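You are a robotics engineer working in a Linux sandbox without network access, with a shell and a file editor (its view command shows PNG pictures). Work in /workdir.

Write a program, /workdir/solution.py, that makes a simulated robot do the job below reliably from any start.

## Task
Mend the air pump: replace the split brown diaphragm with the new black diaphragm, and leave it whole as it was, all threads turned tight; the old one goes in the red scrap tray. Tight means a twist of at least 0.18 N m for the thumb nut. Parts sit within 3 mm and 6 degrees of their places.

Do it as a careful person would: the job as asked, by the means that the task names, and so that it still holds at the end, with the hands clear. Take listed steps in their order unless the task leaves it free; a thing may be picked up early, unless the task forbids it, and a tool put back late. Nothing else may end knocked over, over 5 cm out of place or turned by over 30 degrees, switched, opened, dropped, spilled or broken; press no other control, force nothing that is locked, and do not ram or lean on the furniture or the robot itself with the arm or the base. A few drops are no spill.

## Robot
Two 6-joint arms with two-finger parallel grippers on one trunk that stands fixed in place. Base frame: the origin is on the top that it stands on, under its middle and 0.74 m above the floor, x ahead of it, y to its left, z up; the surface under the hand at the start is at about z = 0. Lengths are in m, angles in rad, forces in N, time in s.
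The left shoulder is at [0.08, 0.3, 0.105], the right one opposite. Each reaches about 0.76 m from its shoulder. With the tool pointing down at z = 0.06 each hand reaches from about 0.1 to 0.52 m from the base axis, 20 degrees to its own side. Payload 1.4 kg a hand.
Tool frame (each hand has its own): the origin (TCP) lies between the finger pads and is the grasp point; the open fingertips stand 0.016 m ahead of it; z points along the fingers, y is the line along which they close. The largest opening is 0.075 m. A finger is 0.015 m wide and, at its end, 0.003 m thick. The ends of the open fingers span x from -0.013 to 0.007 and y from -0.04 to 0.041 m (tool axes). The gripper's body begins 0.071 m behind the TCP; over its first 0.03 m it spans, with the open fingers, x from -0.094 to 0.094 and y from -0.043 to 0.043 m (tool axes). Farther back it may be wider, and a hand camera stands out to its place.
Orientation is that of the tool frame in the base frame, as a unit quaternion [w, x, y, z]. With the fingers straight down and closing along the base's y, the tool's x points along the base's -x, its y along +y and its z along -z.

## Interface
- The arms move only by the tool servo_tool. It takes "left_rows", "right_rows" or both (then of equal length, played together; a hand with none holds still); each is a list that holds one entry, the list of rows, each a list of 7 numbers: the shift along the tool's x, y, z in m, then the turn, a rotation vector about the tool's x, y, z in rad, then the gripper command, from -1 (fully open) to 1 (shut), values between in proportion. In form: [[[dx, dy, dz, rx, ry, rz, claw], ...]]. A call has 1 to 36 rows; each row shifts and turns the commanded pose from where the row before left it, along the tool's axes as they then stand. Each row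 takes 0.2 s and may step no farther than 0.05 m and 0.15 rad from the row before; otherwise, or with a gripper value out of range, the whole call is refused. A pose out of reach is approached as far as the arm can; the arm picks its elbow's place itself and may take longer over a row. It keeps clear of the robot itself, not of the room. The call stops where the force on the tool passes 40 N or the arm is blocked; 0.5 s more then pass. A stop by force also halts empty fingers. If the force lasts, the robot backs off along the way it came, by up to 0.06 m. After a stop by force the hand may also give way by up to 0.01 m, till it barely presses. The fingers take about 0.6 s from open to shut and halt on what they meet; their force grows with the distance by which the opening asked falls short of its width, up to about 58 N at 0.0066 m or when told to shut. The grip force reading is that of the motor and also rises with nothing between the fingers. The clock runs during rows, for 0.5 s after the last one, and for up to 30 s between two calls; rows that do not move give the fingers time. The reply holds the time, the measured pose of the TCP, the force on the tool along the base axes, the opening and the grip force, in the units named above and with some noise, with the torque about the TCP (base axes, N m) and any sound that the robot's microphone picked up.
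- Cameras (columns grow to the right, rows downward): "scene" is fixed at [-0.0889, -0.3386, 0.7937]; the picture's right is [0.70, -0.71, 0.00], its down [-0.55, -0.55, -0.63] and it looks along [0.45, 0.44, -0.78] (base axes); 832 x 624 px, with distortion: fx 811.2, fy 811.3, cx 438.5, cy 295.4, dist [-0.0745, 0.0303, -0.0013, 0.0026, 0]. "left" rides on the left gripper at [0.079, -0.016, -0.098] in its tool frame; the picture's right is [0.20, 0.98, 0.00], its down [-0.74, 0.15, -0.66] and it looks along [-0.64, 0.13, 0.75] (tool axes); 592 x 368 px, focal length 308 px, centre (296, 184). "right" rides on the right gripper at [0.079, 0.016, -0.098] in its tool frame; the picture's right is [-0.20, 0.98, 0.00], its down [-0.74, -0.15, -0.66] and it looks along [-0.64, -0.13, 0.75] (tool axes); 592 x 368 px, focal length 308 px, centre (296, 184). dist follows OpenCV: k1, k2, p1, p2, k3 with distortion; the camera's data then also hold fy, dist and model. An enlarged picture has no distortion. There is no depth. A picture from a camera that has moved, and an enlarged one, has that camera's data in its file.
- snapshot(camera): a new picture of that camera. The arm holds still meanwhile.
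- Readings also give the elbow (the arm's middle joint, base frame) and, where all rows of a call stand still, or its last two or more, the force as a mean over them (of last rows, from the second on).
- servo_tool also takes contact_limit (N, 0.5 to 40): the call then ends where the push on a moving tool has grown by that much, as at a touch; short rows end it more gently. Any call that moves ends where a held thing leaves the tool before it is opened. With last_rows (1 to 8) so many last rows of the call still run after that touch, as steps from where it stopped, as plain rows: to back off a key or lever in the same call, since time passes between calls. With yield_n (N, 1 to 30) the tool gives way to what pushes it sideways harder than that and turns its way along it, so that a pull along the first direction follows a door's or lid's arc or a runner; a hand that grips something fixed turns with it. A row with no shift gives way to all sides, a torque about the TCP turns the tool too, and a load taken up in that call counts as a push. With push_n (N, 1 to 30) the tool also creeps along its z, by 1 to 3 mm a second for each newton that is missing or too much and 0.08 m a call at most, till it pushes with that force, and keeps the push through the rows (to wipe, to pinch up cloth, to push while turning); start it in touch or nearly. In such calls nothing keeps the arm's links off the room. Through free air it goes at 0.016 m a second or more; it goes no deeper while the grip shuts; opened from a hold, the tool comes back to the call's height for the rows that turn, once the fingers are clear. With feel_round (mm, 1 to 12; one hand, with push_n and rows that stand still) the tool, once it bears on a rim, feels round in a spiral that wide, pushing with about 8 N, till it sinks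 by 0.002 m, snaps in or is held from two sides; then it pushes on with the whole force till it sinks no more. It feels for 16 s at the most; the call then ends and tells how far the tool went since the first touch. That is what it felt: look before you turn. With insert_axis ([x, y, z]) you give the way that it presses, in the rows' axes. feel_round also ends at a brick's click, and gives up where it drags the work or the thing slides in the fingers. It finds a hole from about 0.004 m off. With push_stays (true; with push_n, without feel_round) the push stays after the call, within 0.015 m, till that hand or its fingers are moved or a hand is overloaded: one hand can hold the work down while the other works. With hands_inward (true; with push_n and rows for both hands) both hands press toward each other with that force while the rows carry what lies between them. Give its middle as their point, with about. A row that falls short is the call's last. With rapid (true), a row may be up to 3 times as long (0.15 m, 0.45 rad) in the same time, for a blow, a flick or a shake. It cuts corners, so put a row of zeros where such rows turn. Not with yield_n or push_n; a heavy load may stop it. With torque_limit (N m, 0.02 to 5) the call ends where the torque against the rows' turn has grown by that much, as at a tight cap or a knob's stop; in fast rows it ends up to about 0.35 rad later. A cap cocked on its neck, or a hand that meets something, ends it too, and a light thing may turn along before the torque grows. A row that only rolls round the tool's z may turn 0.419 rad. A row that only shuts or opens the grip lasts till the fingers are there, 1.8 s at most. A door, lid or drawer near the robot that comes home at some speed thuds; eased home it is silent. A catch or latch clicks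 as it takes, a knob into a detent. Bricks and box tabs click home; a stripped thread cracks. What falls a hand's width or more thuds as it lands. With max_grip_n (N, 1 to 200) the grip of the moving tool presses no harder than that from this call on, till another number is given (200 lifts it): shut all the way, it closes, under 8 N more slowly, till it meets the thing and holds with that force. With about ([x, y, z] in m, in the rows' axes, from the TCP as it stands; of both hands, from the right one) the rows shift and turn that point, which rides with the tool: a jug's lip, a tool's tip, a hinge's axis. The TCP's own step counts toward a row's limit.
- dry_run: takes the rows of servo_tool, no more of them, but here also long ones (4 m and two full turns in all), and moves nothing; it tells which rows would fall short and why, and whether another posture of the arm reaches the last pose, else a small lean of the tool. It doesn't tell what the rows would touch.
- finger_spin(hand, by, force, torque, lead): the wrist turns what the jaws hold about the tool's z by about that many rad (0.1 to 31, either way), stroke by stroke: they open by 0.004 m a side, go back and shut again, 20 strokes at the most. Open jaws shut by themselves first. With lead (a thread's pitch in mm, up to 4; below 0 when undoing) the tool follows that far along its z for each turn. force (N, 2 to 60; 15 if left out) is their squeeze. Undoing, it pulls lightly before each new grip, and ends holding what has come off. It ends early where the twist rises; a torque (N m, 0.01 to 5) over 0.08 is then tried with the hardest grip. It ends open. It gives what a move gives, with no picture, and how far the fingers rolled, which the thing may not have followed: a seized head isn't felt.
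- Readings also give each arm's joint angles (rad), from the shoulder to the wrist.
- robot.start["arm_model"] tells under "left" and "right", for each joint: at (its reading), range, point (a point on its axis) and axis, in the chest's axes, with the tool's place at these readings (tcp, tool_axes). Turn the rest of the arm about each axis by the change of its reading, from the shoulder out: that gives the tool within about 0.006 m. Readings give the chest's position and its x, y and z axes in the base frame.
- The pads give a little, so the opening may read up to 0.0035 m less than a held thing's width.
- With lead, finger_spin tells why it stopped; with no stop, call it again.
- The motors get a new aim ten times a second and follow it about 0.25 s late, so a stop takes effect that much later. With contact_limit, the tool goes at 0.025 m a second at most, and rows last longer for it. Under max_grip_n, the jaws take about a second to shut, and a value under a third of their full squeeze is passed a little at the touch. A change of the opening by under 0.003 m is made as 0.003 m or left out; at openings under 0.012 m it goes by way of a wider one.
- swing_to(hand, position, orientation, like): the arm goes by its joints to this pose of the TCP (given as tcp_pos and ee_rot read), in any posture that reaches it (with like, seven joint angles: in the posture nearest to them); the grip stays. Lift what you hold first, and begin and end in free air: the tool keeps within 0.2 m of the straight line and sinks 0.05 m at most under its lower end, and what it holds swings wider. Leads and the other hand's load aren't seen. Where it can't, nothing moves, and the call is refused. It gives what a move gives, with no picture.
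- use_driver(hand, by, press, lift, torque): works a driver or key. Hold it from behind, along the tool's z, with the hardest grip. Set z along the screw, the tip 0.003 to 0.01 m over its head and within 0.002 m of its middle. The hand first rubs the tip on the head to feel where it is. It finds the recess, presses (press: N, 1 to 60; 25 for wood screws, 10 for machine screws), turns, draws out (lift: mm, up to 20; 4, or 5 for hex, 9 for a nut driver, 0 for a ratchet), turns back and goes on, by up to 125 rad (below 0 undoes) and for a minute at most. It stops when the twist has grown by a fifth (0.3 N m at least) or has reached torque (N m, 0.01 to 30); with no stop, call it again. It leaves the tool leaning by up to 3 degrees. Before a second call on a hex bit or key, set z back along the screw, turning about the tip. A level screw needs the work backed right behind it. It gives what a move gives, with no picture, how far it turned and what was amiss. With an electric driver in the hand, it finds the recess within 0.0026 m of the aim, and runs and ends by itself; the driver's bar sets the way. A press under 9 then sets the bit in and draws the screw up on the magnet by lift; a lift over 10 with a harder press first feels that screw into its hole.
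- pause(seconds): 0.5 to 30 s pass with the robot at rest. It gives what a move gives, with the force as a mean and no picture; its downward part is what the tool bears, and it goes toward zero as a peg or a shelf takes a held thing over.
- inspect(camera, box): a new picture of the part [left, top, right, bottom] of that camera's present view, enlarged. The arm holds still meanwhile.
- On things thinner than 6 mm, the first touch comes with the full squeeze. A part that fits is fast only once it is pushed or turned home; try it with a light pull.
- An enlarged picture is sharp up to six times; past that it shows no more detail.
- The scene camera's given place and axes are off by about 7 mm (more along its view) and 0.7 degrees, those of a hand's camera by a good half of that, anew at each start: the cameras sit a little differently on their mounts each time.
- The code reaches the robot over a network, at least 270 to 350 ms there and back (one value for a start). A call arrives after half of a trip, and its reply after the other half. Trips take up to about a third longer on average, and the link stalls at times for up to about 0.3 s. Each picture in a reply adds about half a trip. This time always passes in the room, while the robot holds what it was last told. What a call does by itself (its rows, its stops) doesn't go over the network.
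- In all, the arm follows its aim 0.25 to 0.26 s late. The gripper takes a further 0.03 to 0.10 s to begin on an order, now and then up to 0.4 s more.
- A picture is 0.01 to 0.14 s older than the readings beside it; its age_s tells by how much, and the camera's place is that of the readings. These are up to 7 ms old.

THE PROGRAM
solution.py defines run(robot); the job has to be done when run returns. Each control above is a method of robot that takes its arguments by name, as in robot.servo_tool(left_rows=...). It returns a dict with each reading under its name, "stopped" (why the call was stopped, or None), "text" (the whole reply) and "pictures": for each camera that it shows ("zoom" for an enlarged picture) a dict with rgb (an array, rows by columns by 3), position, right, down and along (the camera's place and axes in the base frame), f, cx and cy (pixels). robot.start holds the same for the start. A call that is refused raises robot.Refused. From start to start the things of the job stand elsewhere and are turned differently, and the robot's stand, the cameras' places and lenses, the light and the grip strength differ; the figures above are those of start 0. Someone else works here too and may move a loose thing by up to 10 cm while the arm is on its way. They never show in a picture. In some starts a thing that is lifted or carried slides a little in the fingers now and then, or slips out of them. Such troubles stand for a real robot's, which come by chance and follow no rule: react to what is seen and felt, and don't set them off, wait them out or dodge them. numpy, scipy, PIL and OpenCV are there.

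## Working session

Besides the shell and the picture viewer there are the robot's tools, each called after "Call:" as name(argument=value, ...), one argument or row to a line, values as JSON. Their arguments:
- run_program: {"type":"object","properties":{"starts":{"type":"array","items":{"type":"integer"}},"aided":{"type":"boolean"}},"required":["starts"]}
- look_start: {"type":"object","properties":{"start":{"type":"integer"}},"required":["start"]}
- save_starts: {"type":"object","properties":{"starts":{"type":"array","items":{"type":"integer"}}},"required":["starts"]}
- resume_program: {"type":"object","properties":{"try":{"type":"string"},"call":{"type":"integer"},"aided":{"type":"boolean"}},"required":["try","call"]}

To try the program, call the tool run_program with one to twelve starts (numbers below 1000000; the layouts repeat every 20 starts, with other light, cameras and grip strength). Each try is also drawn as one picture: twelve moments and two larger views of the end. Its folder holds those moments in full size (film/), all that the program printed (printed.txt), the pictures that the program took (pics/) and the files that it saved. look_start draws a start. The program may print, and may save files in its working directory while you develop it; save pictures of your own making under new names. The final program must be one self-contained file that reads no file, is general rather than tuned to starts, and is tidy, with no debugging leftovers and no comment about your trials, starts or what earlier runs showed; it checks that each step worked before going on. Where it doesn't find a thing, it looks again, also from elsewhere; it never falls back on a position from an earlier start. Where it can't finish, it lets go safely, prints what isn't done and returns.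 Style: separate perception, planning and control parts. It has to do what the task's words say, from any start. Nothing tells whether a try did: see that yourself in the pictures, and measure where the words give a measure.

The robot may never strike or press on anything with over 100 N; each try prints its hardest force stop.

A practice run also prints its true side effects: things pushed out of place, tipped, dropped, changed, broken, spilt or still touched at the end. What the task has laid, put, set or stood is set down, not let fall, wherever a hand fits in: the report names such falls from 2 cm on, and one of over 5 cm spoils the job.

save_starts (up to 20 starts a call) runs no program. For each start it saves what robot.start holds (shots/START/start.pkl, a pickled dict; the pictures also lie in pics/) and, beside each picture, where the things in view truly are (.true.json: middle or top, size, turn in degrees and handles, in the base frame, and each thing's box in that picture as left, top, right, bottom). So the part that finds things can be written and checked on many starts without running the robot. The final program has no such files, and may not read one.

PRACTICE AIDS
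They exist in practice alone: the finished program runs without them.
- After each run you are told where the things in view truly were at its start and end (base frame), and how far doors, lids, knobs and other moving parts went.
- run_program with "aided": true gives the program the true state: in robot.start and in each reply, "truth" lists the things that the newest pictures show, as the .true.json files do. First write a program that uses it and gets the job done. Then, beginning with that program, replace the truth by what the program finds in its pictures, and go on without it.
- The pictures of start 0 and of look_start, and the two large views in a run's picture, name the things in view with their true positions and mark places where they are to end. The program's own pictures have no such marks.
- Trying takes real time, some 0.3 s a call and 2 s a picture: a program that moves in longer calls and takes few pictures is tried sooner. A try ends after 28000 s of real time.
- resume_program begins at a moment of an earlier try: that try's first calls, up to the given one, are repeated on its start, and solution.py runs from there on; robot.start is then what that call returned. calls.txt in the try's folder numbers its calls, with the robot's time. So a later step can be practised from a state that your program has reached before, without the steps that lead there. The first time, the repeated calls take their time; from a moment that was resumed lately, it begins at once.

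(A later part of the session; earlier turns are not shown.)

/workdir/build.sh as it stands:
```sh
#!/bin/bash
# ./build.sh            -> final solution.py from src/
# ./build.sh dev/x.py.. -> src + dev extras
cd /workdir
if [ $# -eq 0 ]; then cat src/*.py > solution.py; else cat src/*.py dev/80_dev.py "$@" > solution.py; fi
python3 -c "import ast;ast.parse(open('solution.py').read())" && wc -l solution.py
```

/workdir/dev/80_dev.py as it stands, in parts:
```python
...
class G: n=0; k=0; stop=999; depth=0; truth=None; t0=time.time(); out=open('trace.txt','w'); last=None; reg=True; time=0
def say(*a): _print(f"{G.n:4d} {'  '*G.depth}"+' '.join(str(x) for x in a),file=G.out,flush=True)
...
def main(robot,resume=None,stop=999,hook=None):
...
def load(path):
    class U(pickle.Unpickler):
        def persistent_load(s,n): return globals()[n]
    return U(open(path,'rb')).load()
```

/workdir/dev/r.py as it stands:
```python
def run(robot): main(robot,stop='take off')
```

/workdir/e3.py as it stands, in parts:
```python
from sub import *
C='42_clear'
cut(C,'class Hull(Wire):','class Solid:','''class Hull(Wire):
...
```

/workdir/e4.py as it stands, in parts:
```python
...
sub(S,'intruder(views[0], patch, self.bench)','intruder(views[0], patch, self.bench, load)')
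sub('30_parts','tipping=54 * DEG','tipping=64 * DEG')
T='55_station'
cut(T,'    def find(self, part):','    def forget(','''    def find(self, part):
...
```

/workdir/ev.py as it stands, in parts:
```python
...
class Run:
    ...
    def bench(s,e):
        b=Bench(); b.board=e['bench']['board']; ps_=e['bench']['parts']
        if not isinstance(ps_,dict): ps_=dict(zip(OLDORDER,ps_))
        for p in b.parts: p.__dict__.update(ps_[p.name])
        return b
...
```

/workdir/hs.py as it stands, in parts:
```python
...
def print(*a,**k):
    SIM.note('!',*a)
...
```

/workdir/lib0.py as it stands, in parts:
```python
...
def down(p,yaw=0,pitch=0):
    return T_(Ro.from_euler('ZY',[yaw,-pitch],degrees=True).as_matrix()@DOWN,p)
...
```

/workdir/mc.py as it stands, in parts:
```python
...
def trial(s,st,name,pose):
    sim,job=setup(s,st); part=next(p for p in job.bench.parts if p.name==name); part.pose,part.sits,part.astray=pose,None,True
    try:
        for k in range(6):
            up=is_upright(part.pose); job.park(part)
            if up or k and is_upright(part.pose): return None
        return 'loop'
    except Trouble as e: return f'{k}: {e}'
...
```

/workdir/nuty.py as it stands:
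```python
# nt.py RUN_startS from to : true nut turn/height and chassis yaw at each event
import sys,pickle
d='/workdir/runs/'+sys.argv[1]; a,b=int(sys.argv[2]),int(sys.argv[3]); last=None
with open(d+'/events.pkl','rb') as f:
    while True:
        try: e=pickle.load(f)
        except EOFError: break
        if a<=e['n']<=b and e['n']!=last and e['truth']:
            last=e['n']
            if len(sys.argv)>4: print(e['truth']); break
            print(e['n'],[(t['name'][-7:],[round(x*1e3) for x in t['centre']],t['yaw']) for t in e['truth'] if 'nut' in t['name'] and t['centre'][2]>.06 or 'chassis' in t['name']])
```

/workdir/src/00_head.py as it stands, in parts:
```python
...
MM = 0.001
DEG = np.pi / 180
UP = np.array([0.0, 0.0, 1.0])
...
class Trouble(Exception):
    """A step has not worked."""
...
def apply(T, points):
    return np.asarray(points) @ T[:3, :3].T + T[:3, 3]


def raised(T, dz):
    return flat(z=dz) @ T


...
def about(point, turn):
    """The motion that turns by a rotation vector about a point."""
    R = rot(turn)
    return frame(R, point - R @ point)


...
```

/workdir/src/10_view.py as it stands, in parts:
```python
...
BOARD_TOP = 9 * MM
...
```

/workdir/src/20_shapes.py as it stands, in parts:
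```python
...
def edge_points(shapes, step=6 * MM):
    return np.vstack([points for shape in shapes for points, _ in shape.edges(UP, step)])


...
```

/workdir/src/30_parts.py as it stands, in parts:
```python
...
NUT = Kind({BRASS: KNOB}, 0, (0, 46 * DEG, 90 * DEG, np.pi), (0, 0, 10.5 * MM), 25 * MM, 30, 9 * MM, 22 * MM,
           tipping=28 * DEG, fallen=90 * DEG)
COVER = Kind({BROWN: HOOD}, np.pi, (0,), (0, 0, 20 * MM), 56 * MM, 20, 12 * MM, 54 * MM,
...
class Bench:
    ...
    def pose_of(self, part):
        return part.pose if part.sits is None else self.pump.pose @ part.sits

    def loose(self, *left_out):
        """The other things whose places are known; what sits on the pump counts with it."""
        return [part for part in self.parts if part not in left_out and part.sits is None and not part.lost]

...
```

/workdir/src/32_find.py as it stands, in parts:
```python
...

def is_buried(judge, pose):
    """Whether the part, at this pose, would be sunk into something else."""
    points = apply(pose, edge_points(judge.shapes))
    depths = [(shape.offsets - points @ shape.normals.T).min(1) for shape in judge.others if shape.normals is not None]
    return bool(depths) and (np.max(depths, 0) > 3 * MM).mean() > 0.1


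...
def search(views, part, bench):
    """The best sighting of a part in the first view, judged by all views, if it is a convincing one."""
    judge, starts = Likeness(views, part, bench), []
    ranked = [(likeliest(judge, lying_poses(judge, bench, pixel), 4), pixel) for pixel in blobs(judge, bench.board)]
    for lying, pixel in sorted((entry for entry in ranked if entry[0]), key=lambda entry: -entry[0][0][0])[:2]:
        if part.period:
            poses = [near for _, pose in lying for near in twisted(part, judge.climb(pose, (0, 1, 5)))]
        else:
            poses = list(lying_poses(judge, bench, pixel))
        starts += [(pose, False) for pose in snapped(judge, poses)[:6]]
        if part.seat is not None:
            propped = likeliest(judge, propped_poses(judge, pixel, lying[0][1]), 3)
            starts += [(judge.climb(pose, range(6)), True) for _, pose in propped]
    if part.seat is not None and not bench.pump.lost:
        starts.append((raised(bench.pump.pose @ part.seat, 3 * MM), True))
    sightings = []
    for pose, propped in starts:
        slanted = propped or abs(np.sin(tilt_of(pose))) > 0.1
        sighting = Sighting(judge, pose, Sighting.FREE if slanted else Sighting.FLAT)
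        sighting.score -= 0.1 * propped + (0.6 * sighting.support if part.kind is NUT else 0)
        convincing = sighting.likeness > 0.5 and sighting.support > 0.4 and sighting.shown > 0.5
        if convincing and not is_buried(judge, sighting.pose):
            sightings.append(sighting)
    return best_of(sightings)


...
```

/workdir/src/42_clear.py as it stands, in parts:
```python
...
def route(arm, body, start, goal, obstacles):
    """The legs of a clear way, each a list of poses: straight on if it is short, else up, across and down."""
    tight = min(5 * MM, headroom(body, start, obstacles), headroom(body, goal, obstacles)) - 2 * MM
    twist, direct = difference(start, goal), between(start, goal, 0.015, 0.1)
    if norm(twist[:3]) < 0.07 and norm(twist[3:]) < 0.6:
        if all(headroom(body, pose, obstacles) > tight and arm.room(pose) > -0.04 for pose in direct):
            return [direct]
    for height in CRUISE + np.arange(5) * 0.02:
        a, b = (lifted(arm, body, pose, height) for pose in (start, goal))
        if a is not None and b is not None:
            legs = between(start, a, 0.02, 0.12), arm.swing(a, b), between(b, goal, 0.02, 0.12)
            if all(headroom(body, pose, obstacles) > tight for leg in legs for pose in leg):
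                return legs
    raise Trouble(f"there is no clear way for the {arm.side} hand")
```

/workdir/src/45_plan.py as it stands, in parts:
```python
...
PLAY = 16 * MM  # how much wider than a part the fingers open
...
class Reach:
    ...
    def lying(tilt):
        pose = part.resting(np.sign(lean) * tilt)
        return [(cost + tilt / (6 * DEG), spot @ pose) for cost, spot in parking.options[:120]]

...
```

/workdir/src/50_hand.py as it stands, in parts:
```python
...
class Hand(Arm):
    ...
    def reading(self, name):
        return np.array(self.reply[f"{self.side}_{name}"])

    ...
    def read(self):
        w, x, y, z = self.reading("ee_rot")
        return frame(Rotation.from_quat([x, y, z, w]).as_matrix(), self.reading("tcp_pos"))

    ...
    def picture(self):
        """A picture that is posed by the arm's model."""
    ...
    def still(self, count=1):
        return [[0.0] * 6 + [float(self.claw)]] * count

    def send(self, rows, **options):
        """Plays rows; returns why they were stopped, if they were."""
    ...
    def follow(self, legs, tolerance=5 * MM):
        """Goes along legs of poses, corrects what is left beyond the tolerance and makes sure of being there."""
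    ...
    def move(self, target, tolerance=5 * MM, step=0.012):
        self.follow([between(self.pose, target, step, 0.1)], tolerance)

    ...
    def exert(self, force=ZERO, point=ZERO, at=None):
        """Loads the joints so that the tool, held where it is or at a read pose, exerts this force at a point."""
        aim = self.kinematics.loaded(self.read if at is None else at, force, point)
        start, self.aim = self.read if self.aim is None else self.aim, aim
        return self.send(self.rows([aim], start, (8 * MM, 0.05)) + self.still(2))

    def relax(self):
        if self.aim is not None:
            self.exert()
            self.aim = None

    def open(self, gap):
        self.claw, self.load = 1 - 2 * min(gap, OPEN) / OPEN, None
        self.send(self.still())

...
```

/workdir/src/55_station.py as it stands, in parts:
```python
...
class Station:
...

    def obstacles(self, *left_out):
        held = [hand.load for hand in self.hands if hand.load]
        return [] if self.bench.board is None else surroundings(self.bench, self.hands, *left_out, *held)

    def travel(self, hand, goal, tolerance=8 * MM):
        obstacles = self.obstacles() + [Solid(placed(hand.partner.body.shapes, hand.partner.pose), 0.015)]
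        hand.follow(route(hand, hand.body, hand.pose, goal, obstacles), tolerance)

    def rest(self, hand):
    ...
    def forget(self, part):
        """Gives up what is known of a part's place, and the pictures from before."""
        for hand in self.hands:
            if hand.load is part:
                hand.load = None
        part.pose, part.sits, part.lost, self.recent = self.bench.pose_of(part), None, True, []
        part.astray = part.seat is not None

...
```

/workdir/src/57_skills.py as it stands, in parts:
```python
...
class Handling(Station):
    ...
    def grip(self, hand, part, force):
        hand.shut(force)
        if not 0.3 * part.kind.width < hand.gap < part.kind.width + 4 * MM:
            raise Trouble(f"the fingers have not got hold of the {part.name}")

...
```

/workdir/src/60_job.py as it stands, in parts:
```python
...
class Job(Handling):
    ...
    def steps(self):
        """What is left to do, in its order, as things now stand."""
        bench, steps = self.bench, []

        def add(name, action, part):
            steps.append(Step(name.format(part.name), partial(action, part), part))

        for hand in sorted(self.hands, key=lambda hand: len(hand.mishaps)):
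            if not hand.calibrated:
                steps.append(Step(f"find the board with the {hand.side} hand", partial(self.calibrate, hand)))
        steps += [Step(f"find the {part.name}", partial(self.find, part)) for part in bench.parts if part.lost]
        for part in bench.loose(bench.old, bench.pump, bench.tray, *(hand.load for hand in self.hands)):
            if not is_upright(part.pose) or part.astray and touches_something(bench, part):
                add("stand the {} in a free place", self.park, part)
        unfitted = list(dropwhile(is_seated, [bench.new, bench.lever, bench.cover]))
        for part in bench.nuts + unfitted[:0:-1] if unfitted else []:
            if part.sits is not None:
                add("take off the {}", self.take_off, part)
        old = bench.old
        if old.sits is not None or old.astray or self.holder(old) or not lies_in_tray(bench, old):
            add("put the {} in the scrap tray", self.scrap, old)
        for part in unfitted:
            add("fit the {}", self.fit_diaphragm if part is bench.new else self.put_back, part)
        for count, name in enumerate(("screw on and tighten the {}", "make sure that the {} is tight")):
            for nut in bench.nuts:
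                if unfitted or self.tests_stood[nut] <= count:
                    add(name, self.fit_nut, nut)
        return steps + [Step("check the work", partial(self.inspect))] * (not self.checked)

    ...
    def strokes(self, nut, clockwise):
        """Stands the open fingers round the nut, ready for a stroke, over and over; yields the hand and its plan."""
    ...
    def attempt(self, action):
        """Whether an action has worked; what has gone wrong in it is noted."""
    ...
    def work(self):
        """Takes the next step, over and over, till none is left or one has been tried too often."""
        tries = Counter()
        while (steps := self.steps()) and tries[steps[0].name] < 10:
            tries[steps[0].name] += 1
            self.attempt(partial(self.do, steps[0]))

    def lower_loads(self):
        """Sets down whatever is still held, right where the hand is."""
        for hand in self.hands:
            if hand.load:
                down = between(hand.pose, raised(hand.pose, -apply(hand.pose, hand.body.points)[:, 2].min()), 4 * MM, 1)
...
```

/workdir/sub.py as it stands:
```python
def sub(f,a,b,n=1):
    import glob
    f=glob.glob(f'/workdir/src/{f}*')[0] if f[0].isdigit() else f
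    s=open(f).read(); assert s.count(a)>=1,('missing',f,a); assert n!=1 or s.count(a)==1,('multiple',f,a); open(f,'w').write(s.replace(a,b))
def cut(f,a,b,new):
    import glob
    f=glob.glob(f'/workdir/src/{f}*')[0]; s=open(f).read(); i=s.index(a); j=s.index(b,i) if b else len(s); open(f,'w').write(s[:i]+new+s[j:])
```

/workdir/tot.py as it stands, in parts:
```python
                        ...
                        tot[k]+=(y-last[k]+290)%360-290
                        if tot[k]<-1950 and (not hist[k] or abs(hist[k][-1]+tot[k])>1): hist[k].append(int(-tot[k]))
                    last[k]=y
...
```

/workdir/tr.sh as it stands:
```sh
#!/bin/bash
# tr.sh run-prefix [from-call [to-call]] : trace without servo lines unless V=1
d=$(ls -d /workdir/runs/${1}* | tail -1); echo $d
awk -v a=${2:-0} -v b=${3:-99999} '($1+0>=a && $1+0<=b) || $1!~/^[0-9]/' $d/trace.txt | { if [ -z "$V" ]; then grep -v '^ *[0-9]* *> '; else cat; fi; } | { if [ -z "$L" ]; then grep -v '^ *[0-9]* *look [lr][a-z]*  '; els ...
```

```bash
cd /workdir; sed -e 's/if tot\[k\]<-1950 and (not hist\[k\] or abs(hist\[k\]\[-1\]+tot\[k\])>1): hist\[k\].append(int(-tot\[k\]))/if not hist[k] or abs(hist[k][-1][0]+tot[k])>60: hist[k].append((int(-tot[k]),z,e["n"]))/' -e 's/^    print(d\[-7:\].*/    [print(d[-7:],"first" if hist[k][0][2]<hist[-k][0][2] else "second",hist[k][0][2]," ".join(f"{a}:{z*1e3-81+a\/360:.1f}" for a,z,n in hist[k])) for k in hist if hist[k] and hist[-k] and hist[k][-1][0]>2200]/' tot.py > tot2.py; for r in 054 055 056; do python3 tot2.py $r; done
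```

```text
start46 first 567 205:0.6 345:1.0 484:0.3 624:0.7 764:0.1 903:0.5 1042:0.9 1183:0.3 1322:0.7 1461:0.1 1601:0.4 1738:0.8 1879:0.2 2018:0.6 2156:1.0 2297:0.4 2369:0.6 2437:0.8
start48 first 604 0:0.0 101:0.3 200:-0.4 300:-0.2 400:0.1 500:0.4 599:-0.3 699:-0.1 800:0.2 899:-0.5 999:-0.2 1099:0.1 1198:0.3 1299:-0.4 1398:-0.1 1497:0.2 1597:0.4 1696:-0.3 1794:-0.0 1894:0.3 1993:-0.5 2090:-0.2 2162:0.0 2228:0.2
start57 first 515 211:0.6 413:0.1 613:0.7 811:0.3 1011:0.8 1211:0.4 1407:0.9 1608:0.5 1807:1.0 2005:0.6 2206:0.1 2377:0.6
start40 second 784 61:0.2 261:-0.3 460:0.3 658:-0.2 859:0.4 1059:-0.1 1257:0.5 1457:0.0 1656:0.6 1855:0.2 2056:-0.3 2230:0.2
start45 first 614 0:0.0 131:0.4 260:-0.3 389:0.1 520:0.4 649:-0.2 778:0.2 909:-0.5 1038:-0.1 1169:0.2 1299:-0.4 1428:-0.0 1556:0.3 1686:-0.3 1816:0.0 1945:0.4 2075:-0.2 2166:0.0 2231:0.2
start50 first 490 141:0.4 339:-0.1 539:0.5 738:0.0 937:0.6 1137:0.2 1335:0.7 1535:0.3 1734:0.8 1932:0.4 2133:-0.1 2300:0.4
start52 second 661 208:0.6 409:0.1 608:0.7 806:0.2 1007:0.8 1206:0.4 1405:0.9 1606:0.5 1804:1.0 2004:0.6 2204:0.1 2376:0.6
start54 first 562 114:0.3 312:-0.1 511:0.4 710:-0.0 907:0.5 1108:0.1 1308:0.6 1506:0.2 1707:0.7 1906:0.3 2105:-0.2 2280:0.3
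start56 second 688 195:0.5 396:0.1 595:0.7 792:0.2 993:0.8 1191:0.3 1391:0.9 1592:0.4 1791:1.0 1989:0.5 2190:0.1 2364:0.6
start66 first 569 0:0.0 138:0.4 280:-0.2 420:0.2 559:-0.4 699:-0.1 839:0.3 978:-0.3 1117:0.1 1257:-0.5 1395:-0.1 1535:0.3 1675:-0.3 1813:0.0 1953:0.4 2092:-0.2 2161:0.0 2229:0.2 2293:0.4
start67 first 578 -1:-0.0 198:-0.4 398:0.1 597:-0.3 797:0.2 997:-0.2 1195:0.3 1395:-0.1 1595:0.4 1792:-0.0 1994:-0.5 2165:0.0 2245:0.2 2309:0.4
start69 second 684 206:0.6 406:0.1 607:0.7 806:0.2 1005:0.8 1206:0.4 1405:0.9 1605:0.5 1805:1.0 2003:0.6 2203:0.1 2363:0.6
```

```bash
cd /workdir; cat res.sh; grep "STEP" runs/056_start66/trace.txt | tail -6 | cut -c1-80;  python3 nuty.py 056_start66 1007 1009 x | tr '{' '\n' | grep nut | cut -c1-400
```

```text
#!/bin/bash
# res.sh RUN_startS STEP [stop] : build a dev solution resuming at that checkpoint; prints the call number
cd /workdir; d=$(ls -d /workdir/runs/${1}* | tail -1)
echo "def run(robot): main(robot,resume='$d/step$2.ck',stop=${3:-99})" > dev/r.py; ./build.sh dev/r.py $4
echo $(basename $d) call $(grep "=== STEP $2 " $d/trace.txt | head -1 | awk '{print $1}')
 505 === STEP 13 fit the cover | real 1119s cpu 86s sim 918s
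 540 === STEP 14 screw on and tighten the thumb nut 1 | real 1174s cpu 90s sim 9
 820 === STEP 15 screw on and tighten the thumb nut 2 | real 1837s cpu 110s sim 
 952 === STEP 16 make sure that the thumb nut 1 is tight | real 2111s cpu 123s s
 978 === STEP 17 make sure that the thumb nut 2 is tight | real 2181s cpu 125s s
1005 === STEP 18 check the work | real 2245s cpu 127s sim 1719s
'name': 'thumb nut', 'centre': [0.357, 0.13, 0.075], 'size': [0.026, 0.026, 0.016], 'yaw': -85.0, 'tilt': 0, 'foot_top_z': [0.067, 0.083]}, 
'name': 'thumb nut', 'centre': [0.355, -0.002, 0.075], 'size': [0.026, 0.026, 0.016], 'yaw': -44.0, 'tilt': 0, 'foot_top_z': [0.067, 0.083]}, 
```

```bash
cd /workdir; cat > dev/e60.py <<'E'
def hook(job):
    b=job.bench
    def yaws(nut):
        p=b.pose_of(nut)[:2,3]; n=min((t for t in G.truth if 'nut' in t['name']),key=lambda t:norm(np.array(t['centre'][:2])-p)); c=[t['yaw'] for t in G.truth if 'chassis' in t['name']]
        return n['yaw']-(c[0] if c else 0)
    def series(nut,sign,count):
        for hand,plan in islice(job.strokes(nut,clockwise=sign<0),count):
            job.grip(hand,nut,58); pivot=b.pose_of(nut)[:3,3]; start=hand.pose; point=apply(inv(start),pivot); out=[f'({yaws(nut):.0f})']
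            hand.exert(-22*UP,point)
            for k in range(1,11):
                hand.exert(-22*UP,point,hand.error.read(about(pivot,UP*sign*k*3.5*DEG)@start)); out.append(f"{-sign*hand.reading('wrist_torque')[2]*100:.0f}")
                if k%2==0: hand.picture(); hand.send(hand.still()); out.append(f'({yaws(nut):.0f})')
            hand.relax(); say('EXP',nut.name,sign,*out,hand.heard)
        hand.open(nut.kind.width+PLAY); hand.move(raised(hand.pose,.025))
    a,c=b.nuts
    series(a,-1,4); series(a,1,6); series(c,-1,1); series(c,1,2)
    job.work=lambda:None
def run(robot): main(robot,resume='/workdir/runs/056_start66/step18.ck',hook=hook)
E
./build.sh dev/e60.py
```

```text
2722 solution.py
```

Call:
resume_program(
  try="056_start66",
  call=1005,
  aided=true,
)

```text
start 66: the program ran to its end; ended at 2286 s after 427 calls; force stops 0; side effects: none; picture: runs/057_start66/film.png
truly, at the start (base frame, m): air pump chassis middle [0.356, 0.062, 0.043], turned -89.0 degrees; air pump cover middle [0.356, 0.062, 0.049], turned -89.0 degrees; new black diaphragm middle [0.209, 0.207, 0.018], turned 157.0 degrees; thumb nut middle [0.355, 0.128, 0.075], turned -89.0 degrees; thumb nut middle [0.357, -0.004, 0.075], turned -89.0 degrees; scrap top [0.308, -0.109, 0.013], turned 62.0 degrees; red scrap tray middle [0.308, -0.109, 0.02], turned 62.0 degrees; orange towel middle [0.439, 0.519, 0.022], its own corners [[0.529, 0.53, 0.003], [0.446, 0.619, 0.003], [0.355, 0.63, 0.022], [0.358, 0.391, 0.005]], 30% lying open; grey project board middle [0.361, 0.041, 0.005], turned -91.0 degrees; air pump leaflet middle [0.645, 0.021, 0.133], turned -89.0 degrees; cream laundry basket middle [0.59, -0.685, 0.045], turned 90.0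 degrees
truly, at the end (base frame, m): air pump chassis middle [0.352, 0.065, 0.043], turned -91.0 degrees; air pump cover middle [0.351, 0.064, 0.049], turned -90.0 degrees; thumb nut middle [0.352, 0.131, 0.075], turned -21.0 degrees; thumb nut middle [0.351, -0.001, 0.075], turned 76.0 degrees; split brown diaphragm middle [0.306, -0.11, 0.026], turned 17.0 degrees; scrap top [0.308, -0.109, 0.013], turned 62.0 degrees; orange towel middle [0.439, 0.519, 0.022], its own corners [[0.529, 0.53, 0.003], [0.446, 0.619, 0.003], [0.355, 0.63, 0.022], [0.358, 0.391, 0.005]], 30% lying open; folded teal t-shirt middle [0.179, -0.719, 0.029], turned -89.0 degrees; folded teal t-shirt middle [0.196, -0.714, 0.009], turned -91.0 degrees; red scrap tray middle [0.308, -0.109, 0.02], turned 62.0 degrees
```

```bash
cd /workdir; grep EXP runs/057_start66/trace.txt | cut -c1-200
```

```text
1040 EXP thumb nut 1 -1 (47) 35 38 (43) 35 40 (36) 39 40 (30) 41 48 (24) 46 47 (19) heard: snap
1074 EXP thumb nut 1 -1 (21) 37 40 (18) 37 32 (18) 28 21 (17) 29 38 (15) 45 56 (10) heard: snap
1108 EXP thumb nut 1 -1 (11) 34 43 (9) 51 53 (4) 54 52 (-2) 56 58 (-8) 59 63 (-12) heard: snap
1139 EXP thumb nut 1 -1 (-12) 43 52 (-14) 52 41 (-16) 37 38 (-17) 50 36 (-19) 43 48 (-20) heard: snap
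1175 EXP thumb nut 1 1 (-14) 37 44 (-10) 45 37 (-4) 43 46 (2) 43 42 (9) 40 42 (16) heard: snap
1206 EXP thumb nut 1 1 (21) 33 48 (22) 51 38 (26) 38 35 (33) 33 32 (40) 25 30 (47) heard: snap
1235 EXP thumb nut 1 1 (48) 27 26 (54) 29 29 (60) 27 26 (67) 25 25 (74) 24 24 (80) heard: snap
1268 EXP thumb nut 1 1 (84) 20 36 (85) 48 56 (86) 21 23 (93) 21 21 (100) 21 18 (107) heard: snap
1297 EXP thumb nut 1 1 (109) 39 48 (110) 45 24 (115) 17 14 (122) 10 16 (129) 13 13 (136) heard: snap
1327 EXP thumb nut 1 1 (137) 37 46 (138) 17 14 (145) 13 10 (152) 15 13 (160) 15 12 (166) heard: snap
1364 EXP thumb nut 2 -1 (15) 14 6 (15) 17 22 (14) 38 41 (11) 46 49 (7) 53 49 (5) heard: snap
1400 EXP thumb nut 2 1 (5) 29 41 (6) 45 38 (12) 33 26 (19) 22 21 (27) 12 8 (34) heard: snap
1429 EXP thumb nut 2 1 (35) 3 4 (42) 6 7 (49) 7 7 (56) 3 7 (63) 4 6 (70) heard: snap
```

```bash
cd /workdir; cat > eng.py <<'E'
# eng.py RUN_startS a b : true nut offset from its stud (mm) at each event
import sys,pickle,numpy as np
d='/workdir/runs/'+sys.argv[1]; a,b=int(sys.argv[2]),int(sys.argv[3]); last=None; out=[]
with open(d+'/events.pkl','rb') as f:
    while True:
        try: e=pickle.load(f)
        except EOFError: break
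        if a<=e['n']<=b and e['n']!=last and e['truth']:
            last=e['n']; c=[t for t in e['truth'] if 'chassis' in t['name']]
            if not c: continue
            y=np.radians(c[0]['yaw']); u=np.array([np.cos(y),np.sin(y)]); w=np.array([-u[1],u[0]])
            for t in e['truth']:
                if 'nut' in t['name'] and t['centre'][2]>.079:
                    p=(np.array(t['centre'])-c[0]['centre'])[:2]*1e3; out.append(f"{e['n']}:({p@u:.1f},{p@w:.1f},{t['centre'][2]*1e3-75:.0f},t{t['tilt']})")
print(*out)
E
python3 eng.py 056_start71 615 712; L=1 ./tr.sh 056_start71 615 712 | grep -v "leads\| > " | grep "look\|stud\|!!!\|held\|confirm" | sed -e 's/\[[-0-9. ]*\] \[[-0-9. ]*\] innov//' | cut -c1-130 | head -60
```

```text
623:(67.6,0.3,30,t0) 629:(67.6,0.3,20,t1) 634:(69.6,-4.3,9,t1) 636:(69.3,-2.9,9,t0) 638:(67.6,0.3,9,t1) 640:(68.6,2.0,9,t1) 642:(68.6,2.0,9,t1) 644:(68.5,-0.2,9,t1) 646:(69.4,1.5,9,t1) 648:(69.0,0.6,9,t1) 650:(69.0,0.6,9,t1) 652:(69.4,-0.7,9,t1) 654:(69.0,0.6,9,t2) 661:(68.1,1.1,29,t1) 664:(70.3,1.0,22,t1) 668:(67.7,2.5,9,t1) 670:(67.7,2.5,9,t2) 672:(67.6,0.3,9,t1) 674:(68.5,-0.2,9,t1) 676:(68.5,-0.2,9,t2) 678:(69.4,1.5,9,t2) 680:(69.1,2.9,9,t1) 682:(69.9,2.4,9,t2) 684:(69.9,2.4,9,t1) 686:(69.4,1.5,9,t1) 688:(69.0,0.6,9,t1) 694:(70.3,1.0,30,t1) 698:(69.4,-0.7,21,t1) 704:(66.0,5.7,9,t1) 706:(65.5,2.6,9,t1) 708:(66.1,-2.4,9,t1) 710:(66.6,-1.5,9,t0) 712:(66.2,-0.1,6,t0)
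 617 look right  [0.6 -0.2 0. 0. -0.1 -0.]
 619 look right  [0.5 -0.6 0.1 0.1 0. 0.1] load [96.2 27.9 -31.]
 619 held thumb nut 1 gap25.0 [-0.9 -0. 21.1] L0.88 S0.62 n36 [-0.2 -0.1 -0.2 0.3] | slip L0.88 S0.60 n35 [-0.1 0. -0.3 0.6]
 622 look right  [-0.1 -1.2 0.3 0.1 -0.2 -0.] load [1.3 -1. 29.8]
 623 held thumb nut 1 gap25.0 [-0.9 -0. 21.1] L0.86 S0.44 n114 [-0.1 -0.1 -0.4 1.] | slip L0.82 S0.29 n76 [0. -0. 1.1 -1.7]
 623 confirm pump L0.92 S0.62 n269 v0.47 (313.5,-168.8,9.0) y-63.0 t0.0 d [0.6 -1.7 0.2]
 623 stud [66. -0. 58.] same
 628 look right  [0.1 0.3 0.1 -0. -0.1 0.2] load [-0.4 -0.5 20.6]
 629 held thumb nut 1 gap25.0 [-0.9 -0. 21.1] L0.84 S0.49 n125 [-0.1 0.1 -0.3 0.6] | slip L0.81 S0.32 n84 [0. -0.2 1.2 -2.4]
 629 confirm pump L0.92 S0.65 n268 v0.45 (313.6,-169.1,9.0) y-63.1 t0.0 d [0.1 -0.3 -0.]
 629 stud [66.15 -0.03 58.] 
 634 look right  [-0. -0.1 0.6 -0. -0.1 0.1] load [0.6 -4.8 9.1]
 634 held thumb nut 1 gap25.0 [-0.9 -0. 21.1] L0.79 S0.74 n45 [0. -0.2 0. 0.3] | slip L0.78 S0.75 n44 [0. -0.2 -0.1 0.6]
 636 look right  [0. -1.5 0.2 0. 0. -0.2] load [0.8 -3.7 9.1]
 636 held thumb nut 1 gap25.0 [-0.6 -0.2 20.9] L0.79 S0.75 n44 [-0. -0. -0.1 0.3] | slip L0.79 S0.77 n45 [-0. -0. -0.2 0.7]
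 638 look right  [-0.5 0.7 0.5 -0.1 -0.1 0.2] load [-0.3 -0.2 9.]
 638 held thumb nut 1 gap25.0 [-0.6 -0.2 20.9] L0.75 S0.72 n42 [-0. -0. -0.3 0.3] | slip L0.75 S0.78 n46 [0. -0. -0.5 0.8]
 640 look right  [-0. -0.7 -0. 0.1 0. -0.1] load [0.2 1.9 9.2]
 640 held thumb nut 1 gap25.0 [-0.6 -0.2 20.9] L0.77 S0.70 n41 [-0. -0. -0.2 0.3] | slip L0.77 S0.71 n41 [-0. 0. -0.3 0.6]
 642 look right  [0. 0.2 -0.4 -0.1 0.1 0.1] load [0.2 1.1 9.]
 642 held thumb nut 1 gap25.0 [-0.6 -0.2 20.9] L0.73 S0.75 n44 [-0. -0. -0.4 0.4] | slip L0.74 S0.75 n43 [0. 0. -0.6 1.]
 644 look right  [0. -0.3 0.1 -0.1 0. -0.] load [0.3 -0.2 9.2]
 644 held thumb nut 1 gap25.0 [-0.6 -0.2 20.9] L0.76 S0.71 n41 [-0. 0. -0.5 0.4] | slip L0.76 S0.76 n44 [-0. 0.1 -0.8 1.1]
 646 look right  [0.1 -0.1 0.1 -0.1 -0.1 -0.1] load [1.1 1.1 9.3]
 646 held thumb nut 1 gap25.0 [-0.6 -0.2 20.9] L0.74 S0.73 n43 [-0. 0.1 -0.3 0.3] | slip L0.75 S0.76 n43 [-0. 0.2 -0.7 0.9]
 648 look right  [0. -1. -0.2 -0. -0. -0.] load [1. 0.2 9.1]
 648 held thumb nut 1 gap25.0 [-0.6 -0.2 20.9] L0.74 S0.74 n43 [-0. 0.1 -0.4 0.3] | slip L0.74 S0.74 n43 [-0. 0.1 -0.6 0.9]
 650 look right  [0.2 -0.5 0.1 -0.1 -0.1 -0.] load [1.1 0. 9.2]
 650 held thumb nut 1 gap25.0 [-0.6 -0.2 20.9] L0.76 S0.71 n41 [-0.1 0.1 -0.5 0.4] | slip L0.76 S0.75 n43 [-0. 0.1 -0.7 1.]
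 652 look right  [0.2 -0.5 -0. 0.1 -0.1 0.] load [0.9 -1.3 9.3]
 652 held thumb nut 1 gap25.0 [-0.6 -0.2 20.9] L0.77 S0.73 n43 [-0. 0. -0.3 0.3] | slip L0.78 S0.76 n43 [-0. 0.1 -0.8 0.9]
 654 look right  [-0.1 -1. 0.2 0.1 -0. -0.1] load [0.3 -0. 9.]
 654 held thumb nut 1 gap25.0 [-0.6 -0.2 20.9] L0.76 S0.73 n42 [-0. 0.1 -0.3 0.3] | slip L0.76 S0.80 n46 [-0. 0.1 -0.5 0.8]
 656 !!! Trouble: the thumb nut 1 does not go onto its pins.
 660 look right  [0.6 -0.2 -0.5 0.1 0. 0.3] load [-0.1 1.1 28.8]
 661 held thumb nut 1 gap25.0 [-0.6 -0.2 20.9] L0.63 S0.45 n111 [-0. 0.1 -0.4 0.3] | slip L0.59 S0.23 n58 BAD [-0. -0.1 1.3 -2.2]
 661 confirm pump L0.97 S0.63 n238 v0.49 (313.6,-168.7,9.0) y-63.2 t0.0 d [0. 0.3 -0.2]
 661 stud [66.15 -0.03 58.] same
 663 look right  [1.5 -0.8 0.2 0.1 0. -0.] load [2. 0.4 21.6]
 664 held thumb nut 1 gap25.0 [-0.6 -0.2 20.9] L0.59 S0.46 n120 [-0.1 0.1 -0.3 -0.1] | slip L0.56 S0.21 n54 BAD [-0. 0.2 1.3 -1.]
 664 confirm pump L0.98 S0.69 n239 v0.46 (313.6,-168.8,9.0) y-63.3 t0.0 d [0. -0.1 -0.1]
 664 stud [66.15 -0.03 58.] same
 668 look right  [1.3 -2.2 0.3 0.1 -0. -0.2] load [-0.8 2.5 8.6]
 668 held thumb nut 1 gap25.0 [-0.6 -0.2 20.9] L0.69 S0.71 n41 [-0.2 0.1 -0.3 0.3] | slip L0.68 S0.73 n42 [-0.1 0.1 -0.6 0.7]
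 670 look right  [0.7 1. 0.7 0.1 0. 0.2] load [-0.8 1.9 9.1]
 670 held thumb nut 1 gap25.0 [-0.5 -0. 20.3] L0.69 S0.73 n41 [-0.1 0. -0. 0.3] | slip L0.69 S0.70 n39 [-0. 0. -0.2 0.6]
 672 look right  [1.5 -0.3 0.1 0.1 -0.1 0.1] load [-0.2 -0.4 8.8]
 672 held thumb nut 1 gap25.0 [-0.5 -0. 20.3] L0.70 S0.72 n41 [-0.1 -0. -0. 0.4] | slip L0.71 S0.72 n41 [-0.1 0. -0.2 0.9]
 674 look right  [1.2 -0.7 0.1 0.1 -0.2 0.] load [0.5 -0.3 8.9]
 674 held thumb nut 1 gap25.0 [-0.5 -0. 20.3] L0.67 S0.78 n45 [-0.1 -0. 0. 0.4] | slip L0.67 S0.80 n46 [-0. -0. -0.2 0.8]
 676 look right  [1.1 -0.3 0.1 0.2 0. 0.1] load [0.6 -0.3 8.9]
 676 held thumb nut 1 gap25.0 [-0.5 -0. 20.3] L0.67 S0.68 n38 [-0.1 -0.1 -0.2 0.3] | slip L0.67 S0.75 n41 [-0. -0. -0.3 0.8]
 678 look right  [1. -0.6 0.2 0.2 0. -0.] load [1.1 1.7 9.2]
 678 held thumb nut 1 gap25.0 [-0.5 -0. 20.3] L0.66 S0.79 n44 [-0.1 -0. -0.2 0.2] | slip L0.66 S0.77 n43 [-0. 0. -0.3 0.5]
 680 look right  [1.2 -0.1 0.4 0.1 0. -0.1] load [1.3 2.5 9.]
 680 held thumb nut 1 gap25.0 [-0.5 -0. 20.3] L0.68 S0.70 n39 [-0.1 -0.1 -0.3 0.2] | slip L0.68 S0.70 n39 [-0. -0. -0.5 0.5]
 682 look right  [1.1 -0.5 0.2 0.1 0.1 0.] load [1.2 2.1 9.3]
 682 held thumb nut 1 gap25.0 [-0.5 -0. 20.3] L0.69 S0.72 n39 [-0.2 -0. -0.3 0.3] | slip L0.69 S0.70 n39 [-0. -0. -0.5 0.6]
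 684 look right  [0.9 -0.3 0.1 0.1 -0.1 0.1] load [1.3 1.8 9.1]
 684 held thumb nut 1 gap25.0 [-0.5 -0. 20.3] L0.70 S0.74 n41 [-0.1 -0.1 -0.2 0.3] | slip L0.70 S0.77 n43 [-0. -0.1 -0.3 0.7]
```

```bash
cd /workdir; cat > e.py <<'E'
exec(open('sub.py').read())
sub('30_parts','''           tipping=28 * DEG, fallen=90 * DEG)''','''           spares=((0, 7),), tipping=28 * DEG, fallen=90 * DEG)''')
sub('32_find','''def is_buried(judge, pose):
    """Whether the part, at this pose, would be sunk into something else."""
    points = apply(pose, edge_points(judge.shapes))
    depths = [(shape.offsets - points @ shape.normals.T).min(1) for shape in judge.others if shape.normals is not None]
    return bool(depths) and (np.max(depths, 0) > 3 * MM).mean() > 0.1
''','''def depths_of(judge, pose):
    """How deep the points of the part, at this pose, lie in the other things; below 0 outside them."""
    points = apply(pose, edge_points(judge.shapes))
    depths = [(shape.offsets - points @ shape.normals.T).min(1) for shape in judge.others if shape.normals is not None]
    return np.max(depths + [np.minimum(BOARD_TOP - points[:, 2], 0)], 0)


def is_buried(judge, pose):
    return (depths_of(judge, pose) > 3 * MM).mean() > 0.1


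def is_afloat(judge, pose):
    return depths_of(judge, pose).max() < -7 * MM
''')
sub('32_find','''        if convincing and not is_buried(judge, sighting.pose):''','''        if convincing and not is_buried(judge, sighting.pose) and not is_afloat(judge, sighting.pose):''')
sub('42_clear','''    """The legs of a clear way, each a list of poses: straight on if it is short, else up, across and down."""''','''    """The legs of a clear way, if any, each a list of poses: straight on if it is short, else up, across and down."""''')
sub('42_clear','''    raise Trouble(f"there is no clear way for the {arm.side} hand")''','''    return None''')
sub('55_station','''        hand.follow(route(hand, hand.body, hand.pose, goal, obstacles), tolerance)
''','''        legs = route(hand, hand.body, hand.pose, goal, obstacles)
        if legs is None:
            hand.mishaps.append(goal)
            raise Trouble(f"there is no clear way for the {hand.side} hand")
        hand.follow(legs, tolerance)
''')
sub('60_job','''        """Takes the next step, over and over, till none is left or one has been tried too often."""
        tries = Counter()
        while (steps := self.steps()) and tries[steps[0].name] < 10:
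            tries[steps[0].name] += 1
            self.attempt(partial(self.do, steps[0]))
''','''        """Takes the next step, over and over, till none is left or one has been tried too often.

        A loose part that has given trouble is looked for anew.
        """
        tries = Counter()
        while (steps := self.steps()) and tries[steps[0].name] < 10:
            tries[steps[0].name] += 1
            if not self.attempt(partial(self.do, steps[0])) and steps[0].part in self.lying():
                self.forget(steps[0].part)
''')
sub('60_job','''        for part in bench.loose(bench.old, bench.pump, bench.tray, *(hand.load for hand in self.hands)):
''','''        for part in self.lying(bench.old, bench.pump, bench.tray):
''')
sub('55_station','''    def obstacles(self, *left_out):
''','''    def lying(self, *left_out):
        return self.bench.loose(*left_out, *(hand.load for hand in self.hands))

    def obstacles(self, *left_out):
''')
E
python3 e.py; grep -n "route(" src/*.py; (timeout 570 python3 mc.py 1 4 0 2 4 part=nut > /tmp/a.txt 2>&1 & timeout 570 python3 mc.py 2 4 1 3 7 part=nut > /tmp/b.txt 2>&1; wait); cat /tmp/a.txt /tmp/b.txt
```

```text
src/42_clear.py:89:def route(arm, body, start, goal, obstacles):
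src/55_station.py:24:        legs = route(hand, hand.body, hand.pose, goal, obstacles)
0 thumb nut 2 (286,142,21)y-114t90 gap 5 0: the thumb nut 2 seems to lie where no hand can move it
0 thumb nut 1 (340,179,21)y-38t90 gap 19 0: the thumb nut 1 seems to lie where no hand can move it
2 thumb nut 2 (359,44,82)y28t180 gap 1 0: the fingers have not got hold of the thumb nut 2
4 thumb nut 2 (279,52,79)y-93t90 gap 9 0: the fingers have not got hold of the thumb nut 2
4 thumb nut 2 (268,-69,9)y48t0 gap 4 0: the thumb nut 2 seems to lie where no hand can move it
{'thumb0': '1/16', 'thumb180': '1/15', 'thumb46': '0/8', 'thumb90': '3/9'}
1 thumb nut 2 (306,257,21)y169t90 gap 5 0: the thumb nut 2 seems to lie where no hand can move it
1 thumb nut 1 (307,203,25)y37t180 gap 45 0: there is no clear way for the left hand
{'thumb0': '0/24', 'thumb180': '1/9', 'thumb46': '0/6', 'thumb90': '1/9'}
```

```bash
cd /workdir; sed -n 1,123p src/00_head.py; sed -n 1,60p src/47_two.py
```

```text
"""Mend the air pump: swap its split diaphragm for the new one and close it up again.

The grid printed on the project board serves as a calibration plate. Every picture is registered
to it, which tells where a hand truly is, and the parts are found by fitting their edges.
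"""
from bisect import insort
from collections import Counter
from copy import copy
from dataclasses import dataclass, replace
from functools import cache, cached_property, partial
from itertools import dropwhile, groupby, islice, product

import cv2
import numpy as np
from numpy.linalg import inv, norm
from scipy.spatial import ConvexHull, cKDTree
from scipy.spatial.transform import Rotation

MM = 0.001
DEG = np.pi / 180
UP = np.array([0.0, 0.0, 1.0])
ZERO = np.zeros(3)


class Trouble(Exception):
    """A step has not worked."""


class Lost(Trouble):
    """A part is not where it was thought to be."""

    def __init__(self, part, how="is not to be seen where it was"):
        super().__init__(f"the {part.name} {how}")
        self.part = part


# ======================================================================================
# Geometry: poses are 4 x 4 matrices
# ======================================================================================

def rot(vector):
    return cv2.Rodrigues(np.asarray(vector, float))[0]


def rotvec(R):
    return Rotation.from_matrix(R).as_rotvec()


def frame(R=np.eye(3), p=(0, 0, 0)):
    T = np.eye(4)
    T[:3, :3], T[:3, 3] = R, p
    return T


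def flat(x=0.0, y=0.0, z=0.0, yaw=0.0):
    return frame(rot([0, 0, yaw]), (x, y, z))


def apply(T, points):
    return np.asarray(points) @ T[:3, :3].T + T[:3, 3]


def raised(T, dz):
    return flat(z=dz) @ T


def nudged(T, twist):
    """T shifted and turned about its own origin, along the axes of the frame it is given in."""
    return frame(rot(twist[3:]) @ T[:3, :3], T[:3, 3] + twist[:3])


def difference(A, B):
    """The twist that nudges A onto B."""
    return np.r_[B[:3, 3] - A[:3, 3], rotvec(B[:3, :3] @ A[:3, :3].T)]


def between(A, B, shift, turn):
    """Poses on the straight way from A to B, without A."""
    twist = difference(A, B)
    count = max(1, int(np.ceil(max(norm(twist[:3]) / shift, norm(twist[3:]) / turn))))
    return [nudged(A, twist * (k + 1) / count) for k in range(count)]


def about(point, turn):
    """The motion that turns by a rotation vector about a point."""
    R = rot(turn)
    return frame(R, point - R @ point)


def lever_to(offset):
    """The matrix that gives, from a pose's twist, the twist of one that rides with it at this offset."""
    lever = np.eye(6)
    lever[:3, 3:] = np.cross(np.eye(3), offset).T
    return lever


def carried(covariance, offset):
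    return lever_to(offset) @ covariance @ lever_to(offset).T


def unit(v):
    return np.asarray(v, float) / max(norm(v), 1e-12)


def wrap(angle):
    return (angle + np.pi) % (2 * np.pi) - np.pi


def angle_about(axis, a, b):
    return np.arctan2(axis @ np.cross(a, b), a @ b - (axis @ a) * (axis @ b))


def yaw_of(T):
    return np.arctan2(T[1, 0], T[0, 0])


def tilt_of(T):
    return np.arccos(np.clip(T[2, 2], -1, 1))


def pointing_down(position, heading, lean=0.0):
    """A tool pose with the fingers down, leaning toward the heading, along which the hand's camera looks."""
    return frame(rot([0, 0, heading]) @ rot([0, -lean, 0]) @ np.diag([-1.0, 1.0, -1.0]), position)


# ======================================================================================
# Planning: turning a nut, and holding the pump down while the other hand pulls
# ======================================================================================

@dataclass
class Strokes:
    """A grasp on a nut, and the headings between which the hand can turn it."""
    cost: float
    arm: Arm
    grasp: np.ndarray
    low: float
    high: float

    def tool(self, pose, heading):
        return flat(*pose[:3, 3], heading) @ inv(self.grasp)

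    def heading(self, tool):
        middle = (self.low + self.high) / 2
        return middle + wrap(yaw_of(tool @ self.grasp) - middle)


def plan_strokes(arms, nut, bench, obstacles, current):
    seat, plans = bench.pump.pose @ nut.seat, []
    for arm, lean in product(arms, np.array([0, 4, 8, 12, 17, 22]) * DEG):
        body, grasp = gripper(arm.side, int((nut.kind.width + PLAY) / MM)), grasp_of(nut.kind.pinch, lean)

        def serves(heading):
            tool = flat(*seat[:3, 3], heading) @ inv(grasp)
            return min(arm.room(tool), arm.room(raised(tool, 0.025))) > 0 and headroom(body, tool, obstacles) > -1 * MM

        headings = arm.azimuth(seat[:3, 3]) + np.arange(-100, 101, 10) * DEG
        run = max((list(run) for good, run in groupby(headings, serves) if good), key=len, default=[])
        if len(run) > 8:
            cost = lean / (10 * DEG) + (21 - len(run)) / 4 + 0.4 * (arm is not current)
            plans.append(Strokes(cost, arm, grasp, run[0], run[-1]))
    if not plans:
        raise Trouble(f"no hand can turn the {nut.name}")
    return min(plans, key=lambda plan: plan.cost)


PRESS_SPOTS = (12, 0, 22), (12, -13, 22), (12, 13, 22), (37, 0, 34), (-33, -18, 22), (-33, 18, 22)
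PUMP_WEIGHT = 5.0


@dataclass
class Hold:
    """Shut fingertips on the chassis at a spot, given in the pump's frame."""
    arm: Arm
    spot: np.ndarray
    tool: np.ndarray

    @property
    def cost(self):
        return self.press_for(16) / 4 + np.arccos(-self.tool[2, 2]) / (30 * DEG)

    @cached_property
    def solid(self):
        return Solid(placed(gripper(self.arm.side, 0).shapes, self.tool), 0.012)
```

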